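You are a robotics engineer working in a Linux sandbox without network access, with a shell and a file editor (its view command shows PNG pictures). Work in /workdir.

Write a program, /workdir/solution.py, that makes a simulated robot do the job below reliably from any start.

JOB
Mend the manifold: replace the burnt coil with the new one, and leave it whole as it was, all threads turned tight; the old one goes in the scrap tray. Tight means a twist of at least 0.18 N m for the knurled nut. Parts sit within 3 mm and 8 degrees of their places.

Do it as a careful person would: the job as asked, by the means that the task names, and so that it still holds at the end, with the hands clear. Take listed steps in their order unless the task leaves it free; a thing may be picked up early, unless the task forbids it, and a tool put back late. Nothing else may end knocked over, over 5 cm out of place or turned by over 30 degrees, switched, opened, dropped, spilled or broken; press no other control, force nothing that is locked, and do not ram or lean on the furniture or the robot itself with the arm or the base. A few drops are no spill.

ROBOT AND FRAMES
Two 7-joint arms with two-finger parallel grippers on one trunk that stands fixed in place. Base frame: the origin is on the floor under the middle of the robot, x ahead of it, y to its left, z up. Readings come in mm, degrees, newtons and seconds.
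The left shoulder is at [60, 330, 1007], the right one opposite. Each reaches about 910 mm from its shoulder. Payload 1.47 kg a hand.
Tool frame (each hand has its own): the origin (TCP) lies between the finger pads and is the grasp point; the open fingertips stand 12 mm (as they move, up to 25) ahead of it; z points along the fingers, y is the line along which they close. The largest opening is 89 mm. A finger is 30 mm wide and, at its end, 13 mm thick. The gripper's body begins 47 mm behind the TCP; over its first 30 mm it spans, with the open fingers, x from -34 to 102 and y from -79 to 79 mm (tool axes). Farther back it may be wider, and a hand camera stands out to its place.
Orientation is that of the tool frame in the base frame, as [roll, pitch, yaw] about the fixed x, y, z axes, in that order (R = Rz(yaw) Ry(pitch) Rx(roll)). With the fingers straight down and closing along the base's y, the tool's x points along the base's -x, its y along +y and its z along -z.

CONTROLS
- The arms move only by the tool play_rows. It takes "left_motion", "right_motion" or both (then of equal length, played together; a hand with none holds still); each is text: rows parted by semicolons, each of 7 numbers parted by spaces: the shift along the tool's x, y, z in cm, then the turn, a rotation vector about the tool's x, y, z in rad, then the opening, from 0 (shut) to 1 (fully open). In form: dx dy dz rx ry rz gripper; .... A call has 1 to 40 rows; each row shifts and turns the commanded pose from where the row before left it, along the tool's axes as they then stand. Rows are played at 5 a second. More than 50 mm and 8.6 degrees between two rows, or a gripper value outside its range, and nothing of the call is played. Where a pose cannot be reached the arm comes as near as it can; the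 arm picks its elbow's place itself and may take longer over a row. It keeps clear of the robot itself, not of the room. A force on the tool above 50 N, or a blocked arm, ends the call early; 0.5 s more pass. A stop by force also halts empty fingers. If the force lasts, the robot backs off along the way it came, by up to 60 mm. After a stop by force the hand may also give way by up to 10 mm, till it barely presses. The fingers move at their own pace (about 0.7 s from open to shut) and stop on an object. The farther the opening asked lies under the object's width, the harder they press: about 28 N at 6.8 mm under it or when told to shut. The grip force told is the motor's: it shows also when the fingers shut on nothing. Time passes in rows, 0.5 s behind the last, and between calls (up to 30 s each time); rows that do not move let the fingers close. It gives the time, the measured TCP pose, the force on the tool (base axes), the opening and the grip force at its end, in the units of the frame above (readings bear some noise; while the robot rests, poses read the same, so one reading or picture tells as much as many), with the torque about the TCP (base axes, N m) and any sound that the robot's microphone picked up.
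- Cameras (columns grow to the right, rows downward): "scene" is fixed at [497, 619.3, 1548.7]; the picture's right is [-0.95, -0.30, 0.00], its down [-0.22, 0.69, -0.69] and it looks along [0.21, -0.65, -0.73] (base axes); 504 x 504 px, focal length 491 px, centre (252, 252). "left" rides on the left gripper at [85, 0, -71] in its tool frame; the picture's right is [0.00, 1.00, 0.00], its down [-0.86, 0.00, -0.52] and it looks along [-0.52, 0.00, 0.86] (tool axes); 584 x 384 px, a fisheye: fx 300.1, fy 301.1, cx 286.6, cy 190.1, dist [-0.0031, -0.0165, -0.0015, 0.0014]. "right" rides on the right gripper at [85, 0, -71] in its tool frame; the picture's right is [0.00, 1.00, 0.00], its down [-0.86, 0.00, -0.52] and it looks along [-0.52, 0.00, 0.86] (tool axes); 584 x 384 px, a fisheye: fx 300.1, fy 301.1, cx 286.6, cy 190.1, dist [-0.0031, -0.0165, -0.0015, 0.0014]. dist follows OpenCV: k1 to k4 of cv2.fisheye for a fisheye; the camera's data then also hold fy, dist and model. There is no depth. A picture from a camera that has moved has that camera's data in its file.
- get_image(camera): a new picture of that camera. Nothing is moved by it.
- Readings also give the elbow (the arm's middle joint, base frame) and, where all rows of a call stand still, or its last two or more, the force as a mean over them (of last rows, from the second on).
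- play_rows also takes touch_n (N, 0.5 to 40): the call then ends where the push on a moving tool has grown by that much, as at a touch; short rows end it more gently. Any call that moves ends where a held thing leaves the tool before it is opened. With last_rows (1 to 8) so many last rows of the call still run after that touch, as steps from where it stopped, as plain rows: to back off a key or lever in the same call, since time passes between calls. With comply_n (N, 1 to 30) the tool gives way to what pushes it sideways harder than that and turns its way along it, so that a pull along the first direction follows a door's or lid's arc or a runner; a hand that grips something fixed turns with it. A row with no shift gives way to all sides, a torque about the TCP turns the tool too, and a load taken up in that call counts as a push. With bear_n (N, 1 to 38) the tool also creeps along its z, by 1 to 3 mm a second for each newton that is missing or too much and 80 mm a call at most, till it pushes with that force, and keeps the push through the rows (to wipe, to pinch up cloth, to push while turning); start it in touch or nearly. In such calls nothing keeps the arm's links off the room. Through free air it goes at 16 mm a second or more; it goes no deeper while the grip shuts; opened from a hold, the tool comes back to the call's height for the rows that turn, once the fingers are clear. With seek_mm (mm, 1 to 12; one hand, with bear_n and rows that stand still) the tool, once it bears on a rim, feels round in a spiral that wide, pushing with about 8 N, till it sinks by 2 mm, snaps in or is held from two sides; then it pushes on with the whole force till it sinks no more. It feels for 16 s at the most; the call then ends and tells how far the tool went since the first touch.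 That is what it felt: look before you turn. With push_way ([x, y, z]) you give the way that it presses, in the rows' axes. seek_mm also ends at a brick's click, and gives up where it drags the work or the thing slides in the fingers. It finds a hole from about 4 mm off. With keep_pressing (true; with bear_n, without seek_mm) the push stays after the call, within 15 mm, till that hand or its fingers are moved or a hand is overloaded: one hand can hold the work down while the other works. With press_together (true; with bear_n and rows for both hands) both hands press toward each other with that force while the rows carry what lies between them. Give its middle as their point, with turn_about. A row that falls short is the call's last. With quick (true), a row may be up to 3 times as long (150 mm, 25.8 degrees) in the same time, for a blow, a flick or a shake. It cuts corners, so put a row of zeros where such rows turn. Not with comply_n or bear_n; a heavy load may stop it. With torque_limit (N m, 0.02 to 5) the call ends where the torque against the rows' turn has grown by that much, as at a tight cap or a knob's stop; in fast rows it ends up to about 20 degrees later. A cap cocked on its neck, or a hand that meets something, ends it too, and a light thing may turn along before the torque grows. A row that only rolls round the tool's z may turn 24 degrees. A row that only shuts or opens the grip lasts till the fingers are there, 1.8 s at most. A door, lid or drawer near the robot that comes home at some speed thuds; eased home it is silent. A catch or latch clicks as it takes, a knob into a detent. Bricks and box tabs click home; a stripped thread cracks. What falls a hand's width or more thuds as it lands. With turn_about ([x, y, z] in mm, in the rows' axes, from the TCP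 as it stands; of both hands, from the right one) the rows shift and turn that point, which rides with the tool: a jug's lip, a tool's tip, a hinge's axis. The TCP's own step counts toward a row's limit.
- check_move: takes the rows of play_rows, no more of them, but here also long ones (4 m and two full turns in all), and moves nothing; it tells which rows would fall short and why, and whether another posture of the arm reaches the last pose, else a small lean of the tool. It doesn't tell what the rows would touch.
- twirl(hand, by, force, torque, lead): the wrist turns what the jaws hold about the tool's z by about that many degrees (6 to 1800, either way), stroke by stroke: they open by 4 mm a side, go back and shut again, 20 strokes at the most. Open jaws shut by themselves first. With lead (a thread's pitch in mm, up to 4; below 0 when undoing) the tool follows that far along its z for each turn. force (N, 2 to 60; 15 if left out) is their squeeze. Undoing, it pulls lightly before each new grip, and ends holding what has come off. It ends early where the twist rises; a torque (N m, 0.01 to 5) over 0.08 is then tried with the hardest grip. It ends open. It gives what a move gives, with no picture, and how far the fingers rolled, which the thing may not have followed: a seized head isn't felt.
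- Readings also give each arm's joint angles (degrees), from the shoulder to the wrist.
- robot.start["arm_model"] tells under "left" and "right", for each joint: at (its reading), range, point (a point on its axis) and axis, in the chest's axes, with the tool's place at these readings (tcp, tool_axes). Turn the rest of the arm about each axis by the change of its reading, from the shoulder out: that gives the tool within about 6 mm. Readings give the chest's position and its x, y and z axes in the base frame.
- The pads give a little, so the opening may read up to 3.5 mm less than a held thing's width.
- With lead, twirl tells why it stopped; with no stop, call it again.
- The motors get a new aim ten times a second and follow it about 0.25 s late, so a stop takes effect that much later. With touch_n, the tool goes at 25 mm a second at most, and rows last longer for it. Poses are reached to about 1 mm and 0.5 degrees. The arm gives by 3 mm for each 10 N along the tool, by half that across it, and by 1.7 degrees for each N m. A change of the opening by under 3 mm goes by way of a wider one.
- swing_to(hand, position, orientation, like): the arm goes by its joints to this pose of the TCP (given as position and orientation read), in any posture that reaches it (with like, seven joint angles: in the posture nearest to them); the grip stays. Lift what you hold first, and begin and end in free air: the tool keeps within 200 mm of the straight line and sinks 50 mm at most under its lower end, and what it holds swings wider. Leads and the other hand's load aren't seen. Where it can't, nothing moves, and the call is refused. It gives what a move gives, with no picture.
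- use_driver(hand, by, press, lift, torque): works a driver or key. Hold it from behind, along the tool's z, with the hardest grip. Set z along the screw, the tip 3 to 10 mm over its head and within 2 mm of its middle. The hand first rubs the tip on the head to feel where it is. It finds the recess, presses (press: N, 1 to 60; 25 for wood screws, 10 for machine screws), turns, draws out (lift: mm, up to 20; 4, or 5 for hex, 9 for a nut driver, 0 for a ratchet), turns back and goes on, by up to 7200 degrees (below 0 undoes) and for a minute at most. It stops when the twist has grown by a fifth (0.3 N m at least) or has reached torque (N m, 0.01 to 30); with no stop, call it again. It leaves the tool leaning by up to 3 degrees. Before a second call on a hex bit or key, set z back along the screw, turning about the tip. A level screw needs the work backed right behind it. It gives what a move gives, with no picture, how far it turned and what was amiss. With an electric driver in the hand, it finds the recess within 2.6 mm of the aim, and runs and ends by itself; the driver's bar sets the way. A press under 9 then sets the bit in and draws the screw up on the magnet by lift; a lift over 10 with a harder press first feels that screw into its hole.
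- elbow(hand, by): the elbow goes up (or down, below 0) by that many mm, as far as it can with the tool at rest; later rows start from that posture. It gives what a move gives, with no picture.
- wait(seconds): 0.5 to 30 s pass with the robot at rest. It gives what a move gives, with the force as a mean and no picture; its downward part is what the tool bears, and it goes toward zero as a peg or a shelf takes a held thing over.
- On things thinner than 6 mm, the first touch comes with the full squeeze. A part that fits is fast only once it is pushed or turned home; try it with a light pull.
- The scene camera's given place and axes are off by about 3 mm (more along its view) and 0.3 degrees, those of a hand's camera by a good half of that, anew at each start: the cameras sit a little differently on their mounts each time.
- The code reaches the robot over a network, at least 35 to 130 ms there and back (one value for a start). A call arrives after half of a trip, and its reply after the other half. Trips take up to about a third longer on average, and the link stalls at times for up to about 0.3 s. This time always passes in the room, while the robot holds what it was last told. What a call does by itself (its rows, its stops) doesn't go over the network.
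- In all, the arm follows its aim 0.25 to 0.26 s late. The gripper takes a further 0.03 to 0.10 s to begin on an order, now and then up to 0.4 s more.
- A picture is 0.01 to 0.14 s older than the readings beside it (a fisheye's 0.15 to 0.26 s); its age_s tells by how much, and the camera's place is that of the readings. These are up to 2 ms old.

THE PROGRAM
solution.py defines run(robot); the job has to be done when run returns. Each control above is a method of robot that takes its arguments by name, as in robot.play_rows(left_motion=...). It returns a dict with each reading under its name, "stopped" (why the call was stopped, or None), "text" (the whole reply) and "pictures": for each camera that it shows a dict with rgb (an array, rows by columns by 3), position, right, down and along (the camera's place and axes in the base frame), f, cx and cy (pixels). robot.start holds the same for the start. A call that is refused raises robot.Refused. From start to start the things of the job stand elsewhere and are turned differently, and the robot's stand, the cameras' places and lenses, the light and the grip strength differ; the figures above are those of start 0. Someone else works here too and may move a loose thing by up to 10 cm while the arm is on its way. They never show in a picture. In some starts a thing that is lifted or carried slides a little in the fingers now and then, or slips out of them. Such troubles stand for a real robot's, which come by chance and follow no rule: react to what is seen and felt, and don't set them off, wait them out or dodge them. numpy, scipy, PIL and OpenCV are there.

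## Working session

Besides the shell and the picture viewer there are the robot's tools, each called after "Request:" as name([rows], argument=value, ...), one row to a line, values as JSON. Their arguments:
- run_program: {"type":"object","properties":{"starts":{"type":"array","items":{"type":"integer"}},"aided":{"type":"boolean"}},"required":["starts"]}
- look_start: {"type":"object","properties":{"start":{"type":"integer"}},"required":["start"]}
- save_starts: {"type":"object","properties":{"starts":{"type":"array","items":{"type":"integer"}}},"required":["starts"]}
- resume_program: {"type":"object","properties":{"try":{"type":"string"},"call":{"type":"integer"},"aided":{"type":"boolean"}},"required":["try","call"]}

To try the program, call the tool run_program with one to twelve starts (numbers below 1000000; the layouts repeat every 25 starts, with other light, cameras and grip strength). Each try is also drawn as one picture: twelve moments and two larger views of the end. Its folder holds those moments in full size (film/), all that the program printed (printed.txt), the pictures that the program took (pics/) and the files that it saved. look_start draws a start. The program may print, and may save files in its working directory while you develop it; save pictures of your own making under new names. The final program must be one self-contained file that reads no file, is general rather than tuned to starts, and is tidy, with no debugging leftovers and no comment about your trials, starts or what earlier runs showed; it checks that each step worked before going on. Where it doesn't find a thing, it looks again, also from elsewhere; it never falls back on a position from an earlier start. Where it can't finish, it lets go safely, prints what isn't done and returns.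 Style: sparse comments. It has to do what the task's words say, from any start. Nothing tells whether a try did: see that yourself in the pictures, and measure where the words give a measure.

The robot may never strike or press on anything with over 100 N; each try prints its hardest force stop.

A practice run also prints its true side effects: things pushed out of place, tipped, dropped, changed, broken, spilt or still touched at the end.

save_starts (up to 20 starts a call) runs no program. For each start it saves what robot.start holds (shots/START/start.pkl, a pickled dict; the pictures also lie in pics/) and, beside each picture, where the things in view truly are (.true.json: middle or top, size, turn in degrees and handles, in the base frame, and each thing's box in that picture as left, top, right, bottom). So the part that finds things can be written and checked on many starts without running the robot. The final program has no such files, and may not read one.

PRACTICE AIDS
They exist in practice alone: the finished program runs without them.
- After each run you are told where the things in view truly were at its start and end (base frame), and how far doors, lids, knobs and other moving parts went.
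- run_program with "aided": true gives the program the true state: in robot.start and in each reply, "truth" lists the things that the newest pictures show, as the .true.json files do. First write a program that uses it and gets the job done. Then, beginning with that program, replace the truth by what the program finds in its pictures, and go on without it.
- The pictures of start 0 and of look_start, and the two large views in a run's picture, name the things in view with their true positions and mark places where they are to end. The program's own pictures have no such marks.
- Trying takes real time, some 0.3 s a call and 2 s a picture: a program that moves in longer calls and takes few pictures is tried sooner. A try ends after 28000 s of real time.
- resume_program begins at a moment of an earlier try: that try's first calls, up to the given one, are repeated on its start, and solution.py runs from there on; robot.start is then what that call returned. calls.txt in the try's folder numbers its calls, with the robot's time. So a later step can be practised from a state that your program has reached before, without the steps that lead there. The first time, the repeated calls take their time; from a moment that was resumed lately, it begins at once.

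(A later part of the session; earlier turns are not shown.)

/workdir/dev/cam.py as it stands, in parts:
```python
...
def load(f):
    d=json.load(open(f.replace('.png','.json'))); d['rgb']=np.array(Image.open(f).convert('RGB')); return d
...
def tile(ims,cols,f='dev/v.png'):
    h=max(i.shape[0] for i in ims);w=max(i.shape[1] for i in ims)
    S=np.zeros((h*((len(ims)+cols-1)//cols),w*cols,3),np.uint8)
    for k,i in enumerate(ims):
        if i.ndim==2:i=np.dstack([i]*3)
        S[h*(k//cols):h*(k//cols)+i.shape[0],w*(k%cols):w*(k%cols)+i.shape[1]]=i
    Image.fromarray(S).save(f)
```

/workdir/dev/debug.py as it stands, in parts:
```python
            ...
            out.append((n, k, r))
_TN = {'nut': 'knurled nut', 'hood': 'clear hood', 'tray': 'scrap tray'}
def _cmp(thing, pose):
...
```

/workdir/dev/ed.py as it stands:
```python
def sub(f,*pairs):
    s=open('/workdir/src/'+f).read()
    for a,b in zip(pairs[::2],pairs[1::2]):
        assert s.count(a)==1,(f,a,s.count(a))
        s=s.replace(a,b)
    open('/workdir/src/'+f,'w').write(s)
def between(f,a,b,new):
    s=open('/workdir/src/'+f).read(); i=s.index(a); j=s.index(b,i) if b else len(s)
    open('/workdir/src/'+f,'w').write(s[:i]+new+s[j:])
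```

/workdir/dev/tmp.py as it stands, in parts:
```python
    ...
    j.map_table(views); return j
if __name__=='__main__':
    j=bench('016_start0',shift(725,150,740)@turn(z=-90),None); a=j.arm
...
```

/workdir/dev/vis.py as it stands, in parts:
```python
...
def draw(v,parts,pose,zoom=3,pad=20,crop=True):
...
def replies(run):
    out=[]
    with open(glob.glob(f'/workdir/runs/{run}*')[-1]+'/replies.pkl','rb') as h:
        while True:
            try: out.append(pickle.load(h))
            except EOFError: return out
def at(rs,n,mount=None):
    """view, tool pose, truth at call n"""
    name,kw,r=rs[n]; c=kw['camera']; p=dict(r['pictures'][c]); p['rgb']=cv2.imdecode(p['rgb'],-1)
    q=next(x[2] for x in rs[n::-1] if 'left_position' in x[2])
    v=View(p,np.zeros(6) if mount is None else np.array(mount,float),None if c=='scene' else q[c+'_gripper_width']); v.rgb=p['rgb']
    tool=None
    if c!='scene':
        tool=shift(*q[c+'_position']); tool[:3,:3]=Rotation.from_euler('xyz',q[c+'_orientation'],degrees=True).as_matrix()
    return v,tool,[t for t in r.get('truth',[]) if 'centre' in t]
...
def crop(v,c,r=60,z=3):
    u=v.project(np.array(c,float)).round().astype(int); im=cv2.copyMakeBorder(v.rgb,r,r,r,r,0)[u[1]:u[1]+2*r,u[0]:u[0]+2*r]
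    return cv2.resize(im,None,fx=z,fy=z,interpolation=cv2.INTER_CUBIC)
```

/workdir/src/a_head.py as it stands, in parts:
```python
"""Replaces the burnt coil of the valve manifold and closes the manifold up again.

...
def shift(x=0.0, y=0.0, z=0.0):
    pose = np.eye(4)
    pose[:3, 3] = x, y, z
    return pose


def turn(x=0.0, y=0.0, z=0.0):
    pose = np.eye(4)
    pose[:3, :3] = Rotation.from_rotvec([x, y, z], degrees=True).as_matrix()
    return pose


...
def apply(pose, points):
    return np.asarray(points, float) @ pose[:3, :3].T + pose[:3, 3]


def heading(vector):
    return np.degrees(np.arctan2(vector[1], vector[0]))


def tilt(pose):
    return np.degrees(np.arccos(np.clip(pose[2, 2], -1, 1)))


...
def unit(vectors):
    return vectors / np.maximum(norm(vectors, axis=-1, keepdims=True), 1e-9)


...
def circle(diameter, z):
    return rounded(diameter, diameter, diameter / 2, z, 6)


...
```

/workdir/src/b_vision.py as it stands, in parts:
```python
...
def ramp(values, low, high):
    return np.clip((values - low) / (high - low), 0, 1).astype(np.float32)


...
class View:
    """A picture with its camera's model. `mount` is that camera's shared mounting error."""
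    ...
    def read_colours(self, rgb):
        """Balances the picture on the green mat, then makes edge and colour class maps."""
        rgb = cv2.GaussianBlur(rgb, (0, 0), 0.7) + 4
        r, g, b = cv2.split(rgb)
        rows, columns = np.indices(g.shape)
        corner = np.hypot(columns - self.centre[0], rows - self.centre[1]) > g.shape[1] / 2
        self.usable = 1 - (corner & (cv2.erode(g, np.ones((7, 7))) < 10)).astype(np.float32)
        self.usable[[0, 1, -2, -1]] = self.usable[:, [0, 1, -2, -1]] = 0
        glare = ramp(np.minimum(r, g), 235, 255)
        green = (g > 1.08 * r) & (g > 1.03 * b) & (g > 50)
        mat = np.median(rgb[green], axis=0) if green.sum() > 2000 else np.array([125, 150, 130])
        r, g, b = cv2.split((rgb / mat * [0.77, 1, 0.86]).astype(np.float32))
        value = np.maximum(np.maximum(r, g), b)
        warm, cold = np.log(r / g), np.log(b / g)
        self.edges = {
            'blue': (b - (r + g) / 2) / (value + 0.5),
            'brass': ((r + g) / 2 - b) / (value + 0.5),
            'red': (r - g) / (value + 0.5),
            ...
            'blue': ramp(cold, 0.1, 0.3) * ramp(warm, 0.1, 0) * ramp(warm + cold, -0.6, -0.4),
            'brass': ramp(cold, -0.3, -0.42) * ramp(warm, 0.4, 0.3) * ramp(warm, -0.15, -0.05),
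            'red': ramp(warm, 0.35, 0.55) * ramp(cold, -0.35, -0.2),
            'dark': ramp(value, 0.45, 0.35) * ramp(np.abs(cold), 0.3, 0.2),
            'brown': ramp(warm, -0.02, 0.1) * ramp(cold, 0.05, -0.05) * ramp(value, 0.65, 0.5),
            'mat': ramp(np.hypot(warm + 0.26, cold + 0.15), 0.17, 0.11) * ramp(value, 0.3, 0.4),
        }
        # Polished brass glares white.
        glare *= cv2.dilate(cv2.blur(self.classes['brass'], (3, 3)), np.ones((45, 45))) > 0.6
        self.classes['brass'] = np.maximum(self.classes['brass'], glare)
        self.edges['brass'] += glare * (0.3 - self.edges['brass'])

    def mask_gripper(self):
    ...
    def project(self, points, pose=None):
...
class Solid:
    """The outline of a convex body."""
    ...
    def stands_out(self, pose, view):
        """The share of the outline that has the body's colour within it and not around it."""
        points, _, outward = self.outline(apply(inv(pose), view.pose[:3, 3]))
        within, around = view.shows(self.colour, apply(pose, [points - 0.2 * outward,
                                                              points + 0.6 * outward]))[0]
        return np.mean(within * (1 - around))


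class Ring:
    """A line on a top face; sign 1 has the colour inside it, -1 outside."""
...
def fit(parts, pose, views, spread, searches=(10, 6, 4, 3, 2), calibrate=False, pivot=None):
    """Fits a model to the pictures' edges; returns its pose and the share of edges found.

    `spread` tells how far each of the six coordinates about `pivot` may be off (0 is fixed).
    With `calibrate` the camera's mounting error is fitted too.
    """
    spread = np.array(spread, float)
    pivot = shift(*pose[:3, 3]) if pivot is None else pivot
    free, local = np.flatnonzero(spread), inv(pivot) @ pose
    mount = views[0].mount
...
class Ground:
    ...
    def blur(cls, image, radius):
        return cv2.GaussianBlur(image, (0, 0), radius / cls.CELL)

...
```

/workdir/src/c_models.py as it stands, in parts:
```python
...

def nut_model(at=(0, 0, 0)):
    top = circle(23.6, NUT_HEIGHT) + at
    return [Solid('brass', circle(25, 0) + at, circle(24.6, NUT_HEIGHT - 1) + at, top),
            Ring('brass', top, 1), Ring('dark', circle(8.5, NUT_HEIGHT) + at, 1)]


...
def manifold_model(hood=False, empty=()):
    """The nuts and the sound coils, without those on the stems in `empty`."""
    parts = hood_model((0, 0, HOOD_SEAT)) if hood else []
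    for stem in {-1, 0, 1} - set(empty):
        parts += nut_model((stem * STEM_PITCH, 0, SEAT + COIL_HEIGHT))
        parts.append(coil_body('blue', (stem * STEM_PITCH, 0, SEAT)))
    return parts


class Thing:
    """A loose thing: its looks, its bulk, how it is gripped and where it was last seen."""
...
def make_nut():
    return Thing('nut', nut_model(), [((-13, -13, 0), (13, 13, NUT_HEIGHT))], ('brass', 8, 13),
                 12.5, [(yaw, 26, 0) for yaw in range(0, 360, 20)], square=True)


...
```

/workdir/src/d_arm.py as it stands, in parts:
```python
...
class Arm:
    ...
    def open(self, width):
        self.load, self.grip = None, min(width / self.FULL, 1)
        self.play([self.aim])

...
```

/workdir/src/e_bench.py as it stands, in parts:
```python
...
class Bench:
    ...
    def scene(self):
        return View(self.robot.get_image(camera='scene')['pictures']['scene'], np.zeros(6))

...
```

View /workdir/runs/017_start36/film.png

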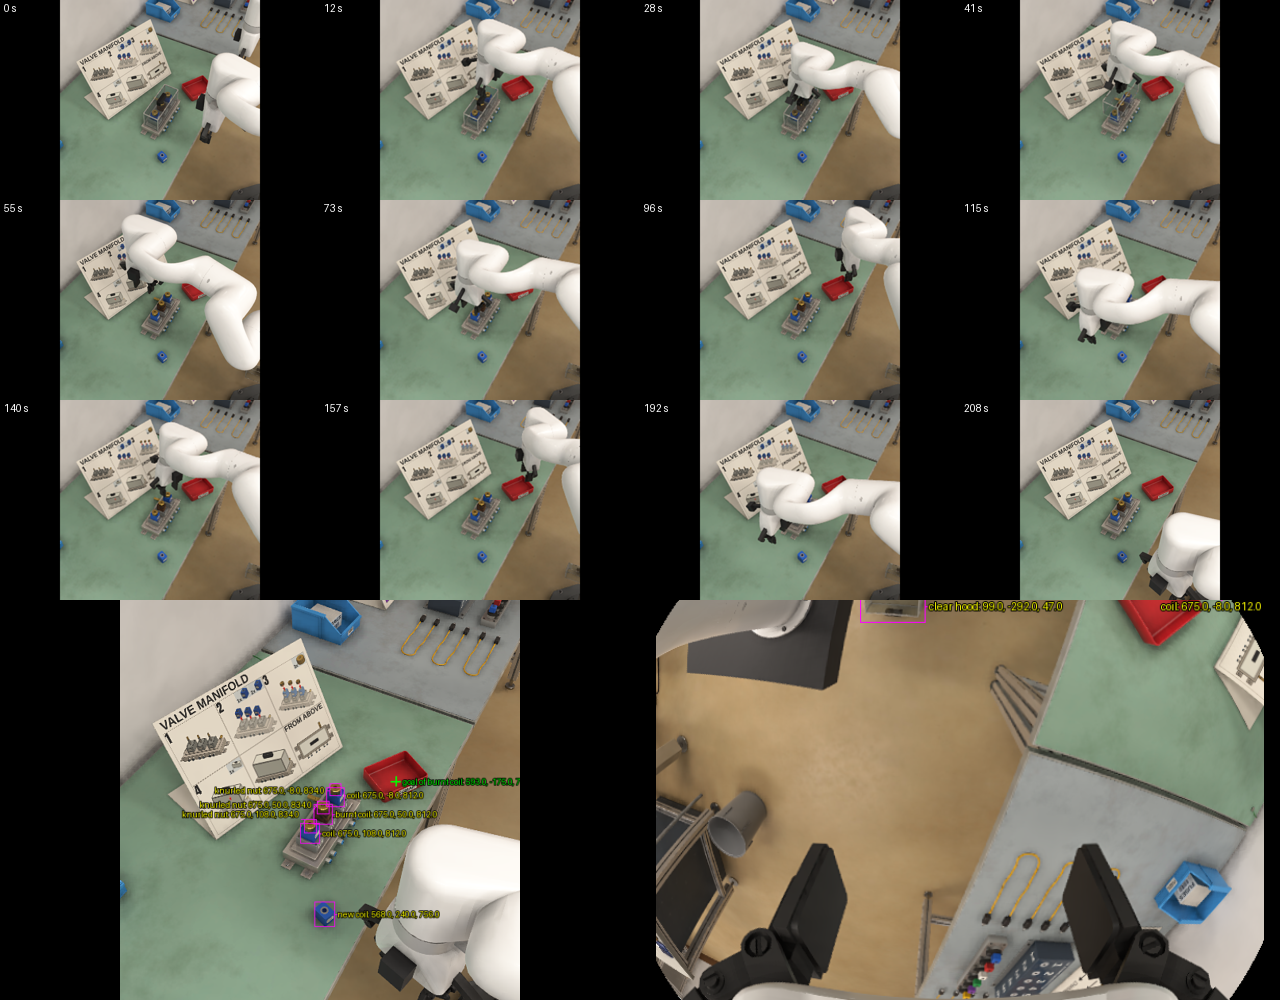

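```bash
cd /workdir && sed -i 's#^f=.*#f=$(ls -d /workdir/runs/$1 2>/dev/null || ls -d /workdir/runs/$1*|tail -1)/log.txt#' dev/lg && sed -i "s#open(glob.glob(f'/workdir/runs/{run}\*')\[-1\]#open((glob.glob(f'/workdir/runs/{run}') or glob.glob(f'/workdir/runs/{run}*'))[-1]#" dev/vis.py; echo S2; W=170 dev/lg 017_start2 160 211 all | grep -e TROUBLE -e '= ' -e ' fit '| head -60; echo S4; W=170 dev/lg 017_start4 144 156 all
```

```text
S2
 161 267.6 fit (724.8 150.3 795.7 y89.7 t1.1) 0.68
 161 267.6 fit (724.8 150.4 795.7 y89.7 t1.0) 0.67
 161 267.6 fit (724.9 150.3 795.7 y89.6 t1.2) 0.68
 161 267.6 fit (724.8 150.4 795.7 y89.7 t1.0) 0.68
 161 267.6 = check_hold 1.74 new coil held (0.1 -0.0 -37.1 y-90.1 t0.6) ERR [0.37 0.28 0.43] yaw 0.2 tilt 0.3/1
 161 267.6 = standing 0.86 
 163 269.1 fit (724.8 150.4 795.6 y89.5 t1.0) 0.69
 163 269.1 fit (724.7 150.4 795.6 y89.5 t1.0) 0.69
 163 269.1 fit (724.8 150.4 795.6 y89.5 t1.0) 0.69
 163 269.1 fit (724.8 150.4 795.6 y89.5 t1.0) 0.69
 163 269.1 = check_hold 0.23 new coil held (0.2 -0.0 -37.1 y-90.3 t0.7) ERR [0.34 0.32 0.4 ] yaw 0.1 tilt 0.5/1
 163 269.1 = standing 0.83 
 167 272.8 fit (724.5 150.5 795.4 y-90.1 t0.0) 0.78
 167 272.8 = check_seated None new coil (724.8 150.0 795.6 y-90.2 t0.0) ERR [-0.19 0.05 -0.43] yaw 0.8 tilt 0.0/0
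 171 278.5 fit (632.5 357.1 739.6 y-90.4 t0.0) 0.52
 171 278.5 fit (632.5 357.1 739.6 y30.0 t0.0) 0.51
 171 278.5 fit (632.5 357.1 739.6 y90.0 t0.0) 0.51
 171 278.5 fit (632.5 357.1 739.6 y120.0 t0.0) 0.51
 171 278.5 = find False nut (632.3 356.8 739.6 y-90.4 t0.0) ERR [-0.72 -0.21 0.07] yaw 0.0 tilt 0.0/0
 171 278.5 = sight None nut (632.3 356.8 739.6 y-90.4 t0.0) ERR [-0.72 -0.21 0.07] yaw 0.0 tilt 0.0/0
 175 283.0 fit (632.9 357.8 739.6 y60.0 t0.0) 0.80
 175 283.0 fit (632.9 357.8 739.6 y90.0 t0.0) 0.80
 175 283.0 fit (632.9 357.8 739.6 y120.0 t0.0) 0.80
 175 283.0 = in_view True 
 175 283.0 = find True nut (632.9 357.8 739.6 y60.0 t0.0) ERR [-0.12 0.79 0.07] yaw 0.0 tilt 0.0/0
 175 283.0 = search None nut (632.9 357.8 739.6 y60.0 t0.0) ERR [-0.12 0.79 0.07] yaw 0.0 tilt 0.0/0
 178 287.0 fit (632.6 356.6 739.6 y60.0 t0.0) 0.43
 178 287.0 fit (632.6 356.6 739.6 y90.0 t0.0) 0.43
 178 287.0 fit (632.6 356.6 739.6 y120.0 t0.0) 0.43
 178 287.0 fit (632.6 356.6 739.6 y150.0 t0.0) 0.43
 178 287.0 = find False nut (632.9 357.8 739.6 y60.0 t0.0) ERR [-0.12 0.79 0.07] yaw 0.0 tilt 0.0/0
 178 287.0 = sight None nut (632.9 357.8 739.6 y60.0 t0.0) ERR [-0.12 0.79 0.07] yaw 0.0 tilt 0.0/0
 182 291.3 fit (633.2 357.7 739.6 y120.0 t0.0) 0.82
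 182 291.3 fit (633.2 357.6 739.6 y150.0 t0.0) 0.82
 182 291.3 fit (633.2 357.6 739.6 y90.0 t0.0) 0.82
 182 291.3 = in_view True 
 182 291.3 = find True nut (633.2 357.6 739.6 y150.0 t0.0) ERR [0.17 0.64 0.07] yaw 0.0 tilt 0.0/0
 182 291.3 = search None nut (633.2 357.6 739.6 y150.0 t0.0) ERR [0.17 0.64 0.07] yaw 0.0 tilt 0.0/0
 185 296.1 fit (632.6 357.2 739.6 y150.0 t0.0) 0.50
 185 296.1 fit (632.6 357.2 739.6 y90.0 t0.0) 0.50
 185 296.1 fit (632.6 357.2 739.6 y120.0 t0.0) 0.50
 185 296.1 fit (632.6 357.2 739.6 y150.0 t0.0) 0.50
 185 296.1 = find False nut (633.2 357.6 739.6 y150.0 t0.0) ERR [0.17 0.64 0.07] yaw 0.0 tilt 0.0/0
 185 296.1 = sight None nut (633.2 357.6 739.6 y150.0 t0.0) ERR [0.17 0.64 0.07] yaw 0.0 tilt 0.0/0
 189 300.8 fit (633.3 357.9 739.6 y60.0 t0.0) 0.82
 189 300.8 fit (633.3 357.9 739.6 y90.0 t0.0) 0.82
 189 300.8 fit (633.3 357.9 739.6 y120.0 t0.0) 0.82
 189 300.8 = in_view True 
 189 300.8 = find True nut (633.3 357.9 739.6 y60.0 t0.0) ERR [0.3 0.87 0.07] yaw 0.0 tilt 0.0/0
 189 300.8 = search None nut (633.3 357.9 739.6 y60.0 t0.0) ERR [0.3 0.87 0.07] yaw 0.0 tilt 0.0/0
 192 304.9 fit (632.8 356.2 739.6 y60.0 t0.0) 0.40
 192 304.9 fit (632.8 356.2 739.6 y160.0 t0.0) 0.39
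 192 304.9 fit (632.9 356.2 739.6 y10.0 t0.0) 0.38
 192 304.9 fit (632.9 356.2 739.6 y100.0 t0.0) 0.38
 192 304.9 = find False nut (633.3 357.9 739.6 y60.0 t0.0) ERR [0.3 0.87 0.07] yaw 0.0 tilt 0.0/0
 192 304.9 = sight None nut (633.3 357.9 739.6 y60.0 t0.0) ERR [0.3 0.87 0.07] yaw 0.0 tilt 0.0/0
 196 309.1 fit (633.2 357.6 739.6 y40.0 t0.0) 0.82
 196 309.1 fit (633.2 357.6 739.6 y70.0 t0.0) 0.83
 196 309.1 fit (633.2 357.6 739.6 y130.0 t0.0) 0.83
 196 309.1 = in_view True 
S4
 144 232.1 > r 1 [720.7,-254.1,852.8] j7 -28.5 F [-0.27,-0.01,0.36] tz 0.0 w 41.7 0.1 
 145 232.1 fit (721.0 -254.3 739.7 y107.1 t0.0) 0.70
 145 232.1 = sight 0.38 tray (721.0 -254.3 739.7 y107.1 t0.0) ERR [-0.04 0.68 0.18] yaw 0.1 tilt 0.0/0
 145 232.1 in_tray
 145 232.1 = in_tray True 
 145 232.1 fit_coil
 145 232.1 fetch left new coil
 146 239.7 > r 17 [353.3,-420.3,1102.0] j7 -84.9 F [-1.1,0.1,0.1] tz 0.0 w 41.7 0.0 
 146 239.7 pick left new coil .
 147 240.7 > l 1 [350.0,417.5,1099.8] j7 -77.4 F [-0.03,0.11,-0.18] tz 0.02 w 50.0 0.1 
 148 248.6 > l 20 [575.4,-4.6,850.0] j7 15.9 F [-0.1,-0.2,0.4] tz 0.03 w 50.0 0.1 
 148 248.6 sight left new coil
 149 249.4 > l 1 [575.7,-4.2,849.6] j7 16.0 F [0.17,-0.04,0.05] tz -0.01 w 50.0 0.1 
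 150 249.4 fit (577.6 -2.0 739.7 y166.5 t0.0) 0.76
 150 249.4 = sight 0.61 new coil (577.6 -2.0 739.7 y166.5 t0.0) ERR [ 0.58 0.05 -0.32] yaw 0.5 tilt 0.0/0
 150 249.4 grasp left new coil (575.2 -2.0 777.5 y0.5 t170.0) 34
 151 253.2 > l 2 [575.5,-2.1,807.8] j7 12.6 F [0.3,0.4,-0.5] tz 0.0 w 50.0 0.0 
 152 255.6 > l 9 {touch_n: 3.0} [574.5,-3.3,776.6] j7 11.8 F [-0.2,0.5,-0.5] tz 0.04 w 50.0 0.0 
 152 255.6 sight left new coil
 153 256.4 > l 1 [574.3,-3.3,776.6] j7 11.8 F [0.25,-0.07,-0.12] tz 0.02 w 50.0 0.1 
 154 256.4 fit (577.8 -1.7 739.7 y166.9 t0.0) 0.79
 154 256.4 = sight 0.33 new coil (577.8 -1.7 739.7 y166.9 t0.0) ERR [ 0.84 0.25 -0.32] yaw 0.9 tilt 0.0/0
 155 257.6 > l 1 [574.4,-3.1,776.7] j7 11.8 F [-0.03,-0.07,-0.11] tz -0.02 w 38.6 27.9 
 155 257.6 TROUBLE the fingers missed the new coil
 155 257.6 make_safe
 156 258.5 > l 1 [574.4,-3.1,776.7] j7 11.8 F [0.07,-0.14,0.16] tz 0.0 w 48.9 0.1 
```

```bash
cd /workdir && cat > dev/nutv.py <<'E'
from vis import *
import sys
def mount_of(run):
    l=[x for x in open(f'runs/{run}/log.txt') if '= inspect' in x or '= feel' in x][-1]
    return [float(x) for x in l.split('mount')[1].strip(' []\n').split()]
if __name__=='__main__':
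  ims=[]
  for run,n in [('017_start2',171),('017_start2',178),('017_start2',192),('017_start2',211)]:
    rs=replies(run)
    v,tool,ts=at(rs,n,mount_of(run))
    t=[t for t in ts if t['name']=='knurled nut' and t['centre'][2]<760][0]
    pose=shift(*t['centre'][:2],739.6)
    pose,s=fit(nut_model(),pose,[v],[3,3,0,0,0,0]); print(run,n,s,nut_model()[0].stands_out(pose,v))
    c=np.array(t['centre']); u=v.project(c+[0,9,7]).astype(int); u2=v.project(c+[0,-9,7]).astype(int); print(v.rgb[u[1],u[0]],v.rgb[u2[1],u2[0]],np.median(v.rgb[:200].reshape(-1,3),0))
    a=draw(v,nut_model(),pose,4,20); ims.append(cv2.resize(a,(300,300)))
    ims.append(cv2.resize(crop(v,c,45),(300,300)))
    rgb=v.rgb; v.rgb=np.dstack([np.uint8(np.clip(v.edges['brass']*400+80,0,255))]*3);ims.append(cv2.resize(crop(v,c,45),(300,300)))
    v.rgb=np.dstack([np.uint8(v.classes['brass']*255)]*3);ims.append(cv2.resize(crop(v,c,45),(300,300)))
  tile(ims,4)
E
dev/py dev/nutv.py
```

```text
017_start2 171 0.5149606 0.66870403
[208 185 102] [215 222 183] [ 93. 116. 101.]
017_start2 178 0.4341688 0.50092405
[232 239 181] [233 241 176] [102. 128. 111.]
017_start2 192 0.38319394 0.59585
[237 244 186] [237 245 191] [105. 131. 114.]
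017_start2 211 0.49808744 0.5613317
[219 217 147] [220 228 194] [ 82. 103.  88.]
```

View /workdir/dev/v.png

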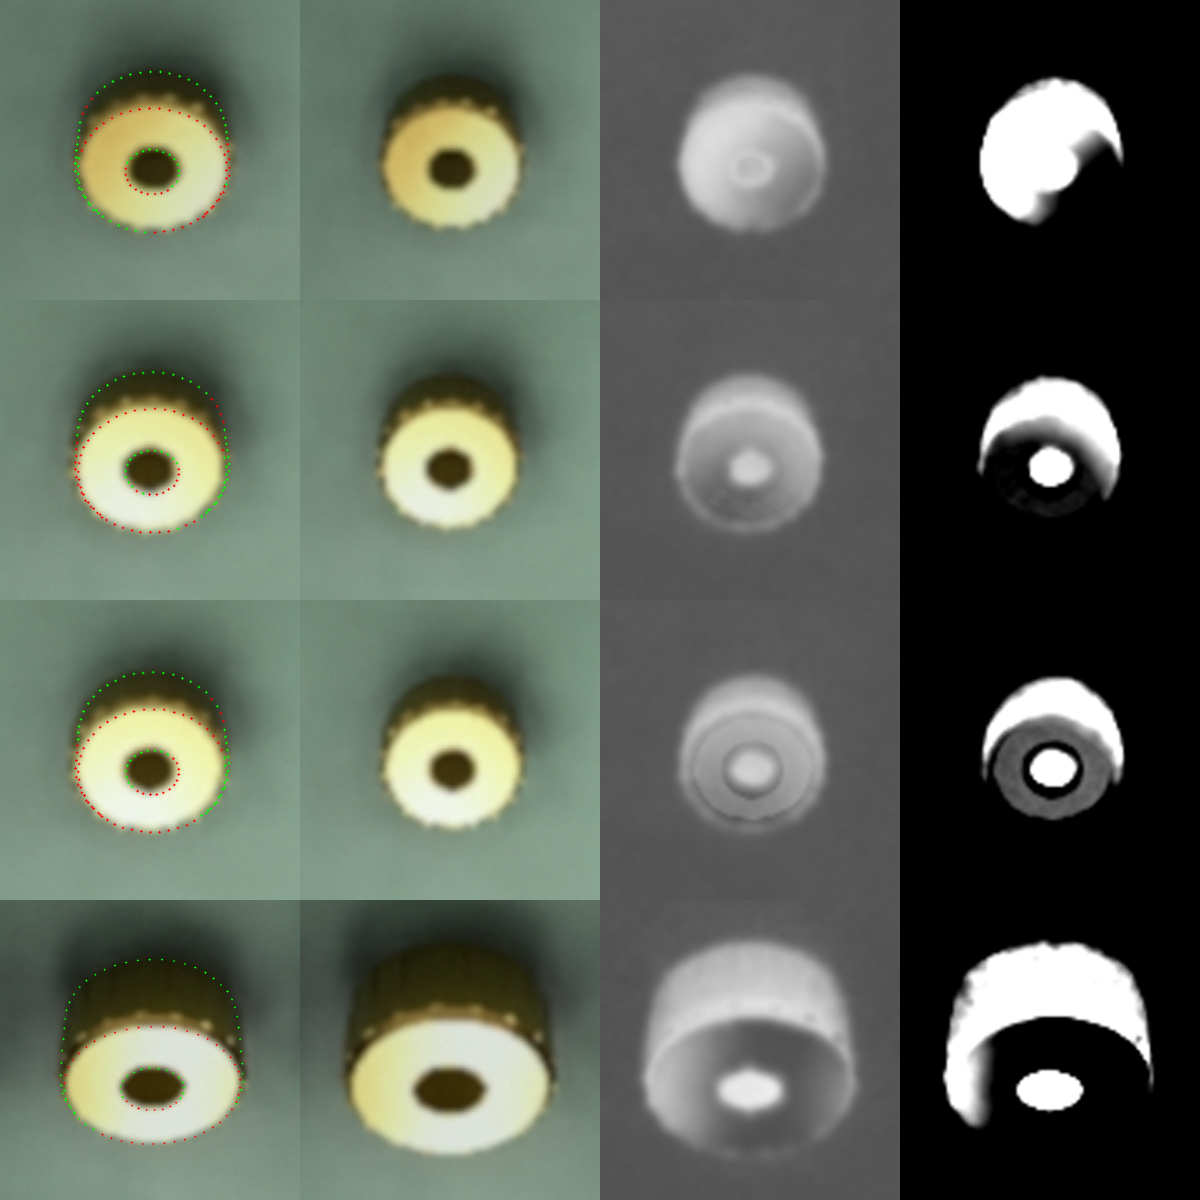

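```bash
cd /workdir && cat > dev/tmp2.py <<'E'
from ed import *
sub('b_vision.py',"        glare = ramp(np.minimum(r, g), 235, 255)\n","",
"""        glare *= cv2.dilate(cv2.blur(self.classes['brass'], (3, 3)), np.ones((45, 45))) > 0.6
        self.classes['brass'] = np.maximum(self.classes['brass'], glare)
        self.edges['brass'] += glare * (0.3 - self.edges['brass'])
""","""        glare = cv2.dilate(cv2.blur(self.classes['brass'], (3, 3)), np.ones((45, 45))) > 0.6
        glare = glare * ramp(np.minimum(r, g), 1.05, 1.45)
        self.classes['shiny'] = np.maximum(self.classes['brass'], glare)
        self.edges['shiny'] = np.maximum(self.edges['brass'], 0.35 * glare - 0.03)
""")
sub('c_models.py',"def nut_model(at=(0, 0, 0)):","def nut_model(colour, at=(0, 0, 0)):",
"[Solid('brass', circle(25, 0)","[Solid(colour, circle(25, 0)","Ring('brass', top, 1)","Ring(colour, top, 1)",
"nut_model((stem","nut_model('brass', (stem","Thing('nut', nut_model(),","Thing('nut', nut_model('shiny'),","('brass', 8, 13)","('shiny', 8, 13)")
E
dev/py dev/tmp2.py; cat > dev/nutset.py <<'E'
from vis import *
from nutv import mount_of
import os
out=[]
for run in sorted(os.listdir('runs')):
    if not run.startswith(('016','017')): continue
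    try: mount=mount_of(run)
    except Exception: continue
    rs=replies(run)
    for n in range(1,len(rs)):
        if rs[n][0]!='get_image' or rs[n][1]['camera']=='scene': continue
        ts=[t for t in rs[n][2].get('truth',[]) if t['name']=='knurled nut' and 'centre' in t and abs(t['centre'][2]-834)>1]
        if not ts: continue
        c=rs[n][1]['camera']; q=next(x[2] for x in rs[n::-1] if 'left_position' in x[2])
        d=norm(np.array(q[c+'_position'])-ts[0]['centre'])
        if d<115: out.append((run,n,mount,rs[n][2]['pictures'][c],q[c+'_gripper_width'],q[c+'_position'],q[c+'_orientation'],ts[0]))
pickle.dump(out,open('dev/nutset.pkl','wb')); print(len(out))
E
dev/py dev/nutset.py; cat > dev/nuttest.py <<'E'
from vis import *
res=[]
for run,n,mount,p,w,pos,ori,t in pickle.load(open('dev/nutset.pkl','rb')):
    p=dict(p); p['rgb']=cv2.imdecode(p['rgb'],-1); v=View(p,np.array(mount),w)
    c=np.array(t['centre']); tool=shift(*pos); tool[:3,:3]=Rotation.from_euler('xyz',ori,degrees=True).as_matrix()
    row=[]
    for col in ('brass','shiny'):
        m=nut_model(col)
        if w>30:
            pose,s=fit(m,shift(c[0]+1,c[1]-1,739.7),[v],[15,15,0,0,0,0])
            row+=[s,m[0].stands_out(pose,v),norm(pose[:2,3]-c[:2]),0]
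        else:
            g=shift(*c)@turn(z=heading(tool[:3,0]))@shift(z=-6.2)
            pose,s=fit(m,g,[v],[8,.7,8,.7,8,0],(4,3,2),pivot=tool@shift(z=14))
            row+=[s,m[0].stands_out(pose,v),norm(apply(pose,(0,0,6.2))-c),tilt(pose)]
    res.append([w>30]+row)
res=np.array(res)
for k in (1,0):
    r=res[res[:,0]==k][:,1:]; print('table' if k else 'hand',len(r)); print(np.percentile(r,[0,10,50,90,100],axis=0))
E
dev/py dev/nuttest.py
```

```text
88
table 38
[[0.   0.   0.09 0.   0.   0.   0.13 0.  ]
 [0.4  0.34 0.34 0.   0.67 0.76 0.29 0.  ]
 [0.56 0.64 0.63 0.   0.79 0.97 0.63 0.  ]
 [0.79 0.93 1.01 0.   0.86 1.   1.01 0.  ]
 [0.8  1.   1.5  0.   0.99 1.   1.44 0.  ]]
hand 50
[[0.48 0.   0.37 0.02 0.53 0.   0.49 0.15]
 [0.65 0.84 0.76 0.17 0.66 0.86 0.94 0.26]
 [0.72 0.93 1.97 0.91 0.72 0.93 2.25 0.84]
 [0.76 0.99 2.91 1.52 0.74 0.99 3.08 1.41]
 [0.8  1.   3.87 2.54 0.8  1.   4.63 3.02]]
```

```bash
cd /workdir && cat > dev/tmp.py <<'E'
from vis import *
data=[]
for run,n,mount,p,w,pos,ori,t in pickle.load(open('dev/nutset.pkl','rb')):
    if w>30 or w<20: continue
    p=dict(p); p['rgb']=cv2.imdecode(p['rgb'],-1); v=View(p,np.array(mount),w)
    c=np.array(t['centre']); tool=shift(*pos); tool[:3,:3]=Rotation.from_euler('xyz',ori,degrees=True).as_matrix()
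    data.append((run,v,c,tool))
def model(d,h,hole,H):
    top=circle(h,H)
    return [Solid('shiny', circle(d, 0), circle(d-.4, H - 1), top),Ring('shiny', top, 1), Ring('dark', circle(hole, H), 1)]
for par in [(25,23.6,8.5,13),(25.5,24,8.5,13),(25.5,24,8.5,12),(26,24.5,8.5,12),(26,24.5,8,13),(25,23.6,8.5,12)]:
    m=model(*par); E=[]
    for run,v,c,tool in data:
        g=shift(*c)@turn(z=heading(tool[:3,0]))@shift(z=-6.2)
        pose,s=fit(m,g,[v],[8,.7,8,.7,8,0],(4,3,2),pivot=tool@shift(z=14))
        E.append([*(tool[:3,:3].T@(apply(pose,(0,0,par[3]/2))-c)),(tool[:3,:3].T@pose[:3,2])[0]*57,s])
    print(par,np.mean(E,0),np.std(E,0))
E
dev/py dev/tmp.py
```

```text
(25, 23.6, 8.5, 13) [-0.82 -0.18  1.57 -0.56  0.71] [0.81 0.34 0.78 1.   0.05]
(25.5, 24, 8.5, 13) [-1.84 -0.18  2.63 -0.55  0.71] [0.81 0.34 0.9  0.98 0.05]
(25.5, 24, 8.5, 12) [-0.39 -0.18  0.85 -1.33  0.72] [0.82 0.34 0.68 1.01 0.05]
(26, 24.5, 8.5, 12) [-1.6  -0.17  2.09 -1.48  0.72] [0.83 0.34 0.7  0.93 0.05]
(26, 24.5, 8, 13) [-2.88 -0.17  3.78 -0.03  0.72] [1.04 0.34 1.18 1.16 0.05]
(25, 23.6, 8.5, 12) [ 0.73 -0.18 -0.29 -1.36  0.72] [0.95 0.35 0.79 1.07 0.05]
```

```bash
cd /workdir && sed -i "s/\[Solid(colour, circle(25, 0) + at/[Solid(colour, circle(25, 0.6) + at/" src/c_models.py && cat > dev/tmp.py <<'E'
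from vis import *
from nutv import mount_of
run='017_start49'; rs=replies(run); mount=mount_of(run)
M=shift(675,50,740)@turn(z=-90)
boxes=[((-100,-40,0),(100,40,24)),((-118,-32,0),(118,32,4)),((-90,-58,5),(90,-40,19)),((-8,40,4),(8,72,20))]+[((x-16,-22,24),(x+16,22,56)) for x in (-58,0,58)]
ims=[]
c=[]
for n in range(30,len(rs)-30):
    if rs[n][0]=='get_image' and rs[n][1]['camera']!='scene':
        p=rs[n][2]['pictures'][rs[n][1]['camera']]; d=np.array(p['position'])-(675,50,770); c.append((n,np.round(d)))
print([(n,list(map(int,d))) for n,d in c if np.degrees(np.arccos(-unit(d)@rs[n][2]['pictures'][rs[n][1]['camera']]['along']))<50])
pickle.dump(boxes,open('dev/b.pkl','wb'))
def ov(n,z=2):
    v,tool,ts=at(rs,n,mount); im=cv2.resize(v.rgb,None,fx=z,fy=z,interpolation=cv2.INTER_CUBIC)
    al=[]
    for lo,hi in boxes:
        cc=np.array([[x,y,zz] for x in (lo[0],hi[0]) for y in (lo[1],hi[1]) for zz in (lo[2],hi[2])],float)
        for i in range(8):
            for b in (1,2,4):
                if not i&b:
                    uv=((v.project(apply(M,np.linspace(cc[i],cc[i|b],8)))+.5)*z-.5).astype(np.int32); al.append(uv)
                    cv2.polylines(im,[uv],False,(255,255,0),1)
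    al=np.vstack(al); a=np.maximum(al.min(0)-25,0); b=al.max(0)+25
    return im[a[1]:b[1],a[0]:b[0]]
ns=[n for n,d in c][:5]
tile([ov(n) for n in ns[1:4]],3)
E
dev/py dev/tmp.py
```

```text
[(32, [1, 417, 158]), (37, [-1, 84, 197]), (40, [84, -1, 196]), (43, [-1, -85, 196]), (97, [-66, 53, 186]), (101, [-154, 264, 68]), (110, [85, 0, 136]), (113, [86, 0, 190]), (116, [37, -243, 195]), (124, [39, -243, 178]), (128, [-58, -38, 162]), (138, [69, -5, 204]), (142, [70, -1, 190]), (146, [68, 1, 148]), (150, [68, 1, 192]), (183, [-54, 64, 181]), (187, [-52, 64, 164])]
```

View /workdir/dev/v.png

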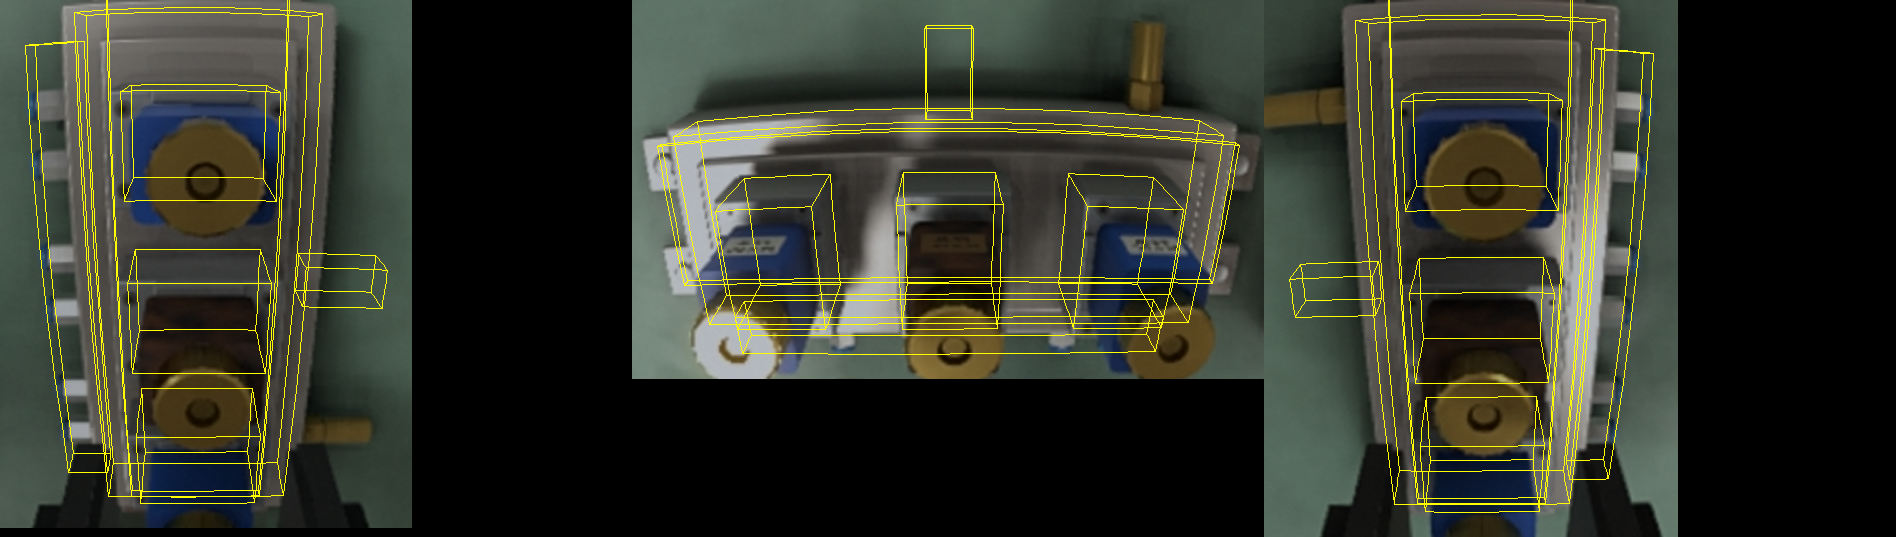

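```bash
cd /workdir && grep -h '= snug' runs/01[67]*/log.txt | awk '{printf "%s ",$5}'; echo; cat > dev/tmp.py <<'E'
from vis import *
from nutv import mount_of
ims=[]
for run in ['017_start49','017_start32','017_start2','017_start5']:
    rs=replies(run); mount=mount_of(run); got={}
    for n in range(30,len(rs)):
        if rs[n][0]!='get_image' or rs[n][1]['camera']=='scene': continue
        ts=[t for t in rs[n][2].get('truth',[]) if t['name']=='burnt coil' and 'centre' in t]
        if not ts: continue
        c=rs[n][1]['camera']; p=rs[n][2]['pictures'][c]; d=np.array(p['position'])-ts[0]['centre']
        if np.degrees(np.arccos(-unit(d)@p['along']))<25 and 150<norm(d)<260: got[ts[0]['centre'][2]]=(n,ts[0]['centre'])
    for z in (812,756,760):
        if z in got:
            n,c=got[z]; v,_,_=at(rs,n,mount if rs[n][1]['camera']=='left' else None)
            a=crop(v,c,55,2); u=v.project(np.array(c)).astype(int)
            mat=np.array([1,1,1]); 
            pat=v.rgb[u[1]-25:u[1]-10,u[0]-10:u[0]+10].reshape(-1,3); print(run,z,np.median(pat,0),v.rgb[u[1]+5,u[0]+15],v.rgb[u[1],u[0]+48])
            o=[a]
            for m in (v.classes['brown']*255,v.edges['brown']*400+100,v.edges['dark']*400+100):
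                v.rgb=np.dstack([np.uint8(np.clip(m,0,255))]*3); o.append(crop(v,c,55,2))
            ims.append(np.hstack(o))
tile(ims,2)
E
dev/py dev/tmp.py
```

```text
0.29 0 0.24 0.29 0.27 0.27 0.33 0.29 
017_start49 812 [38. 28. 23.] [40 31 25] [61 69 62]
017_start49 760 [29. 21. 17.] [23 20 17] [55 12 11]
017_start32 812 [60. 45. 37.] [68 48 41] [145 137 130]
017_start32 756 [56.  39.5 24. ] [64 43 31] [ 87 106  88]
017_start32 760 [64.5 46.  36. ] [59 49 41] [129  59  58]
017_start2 812 [31. 24. 19.] [44 33 25] [81 84 76]
017_start2 756 [63. 45. 32.] [76 56 45] [ 97 122 104]
017_start2 760 [38. 18. 13.] [59 46 39] [94 34 34]
017_start5 812 [55. 40. 35.] [57 43 36] [75 85 77]
017_start5 756 [67. 45. 31.] [84 54 42] [107 121 103]
```

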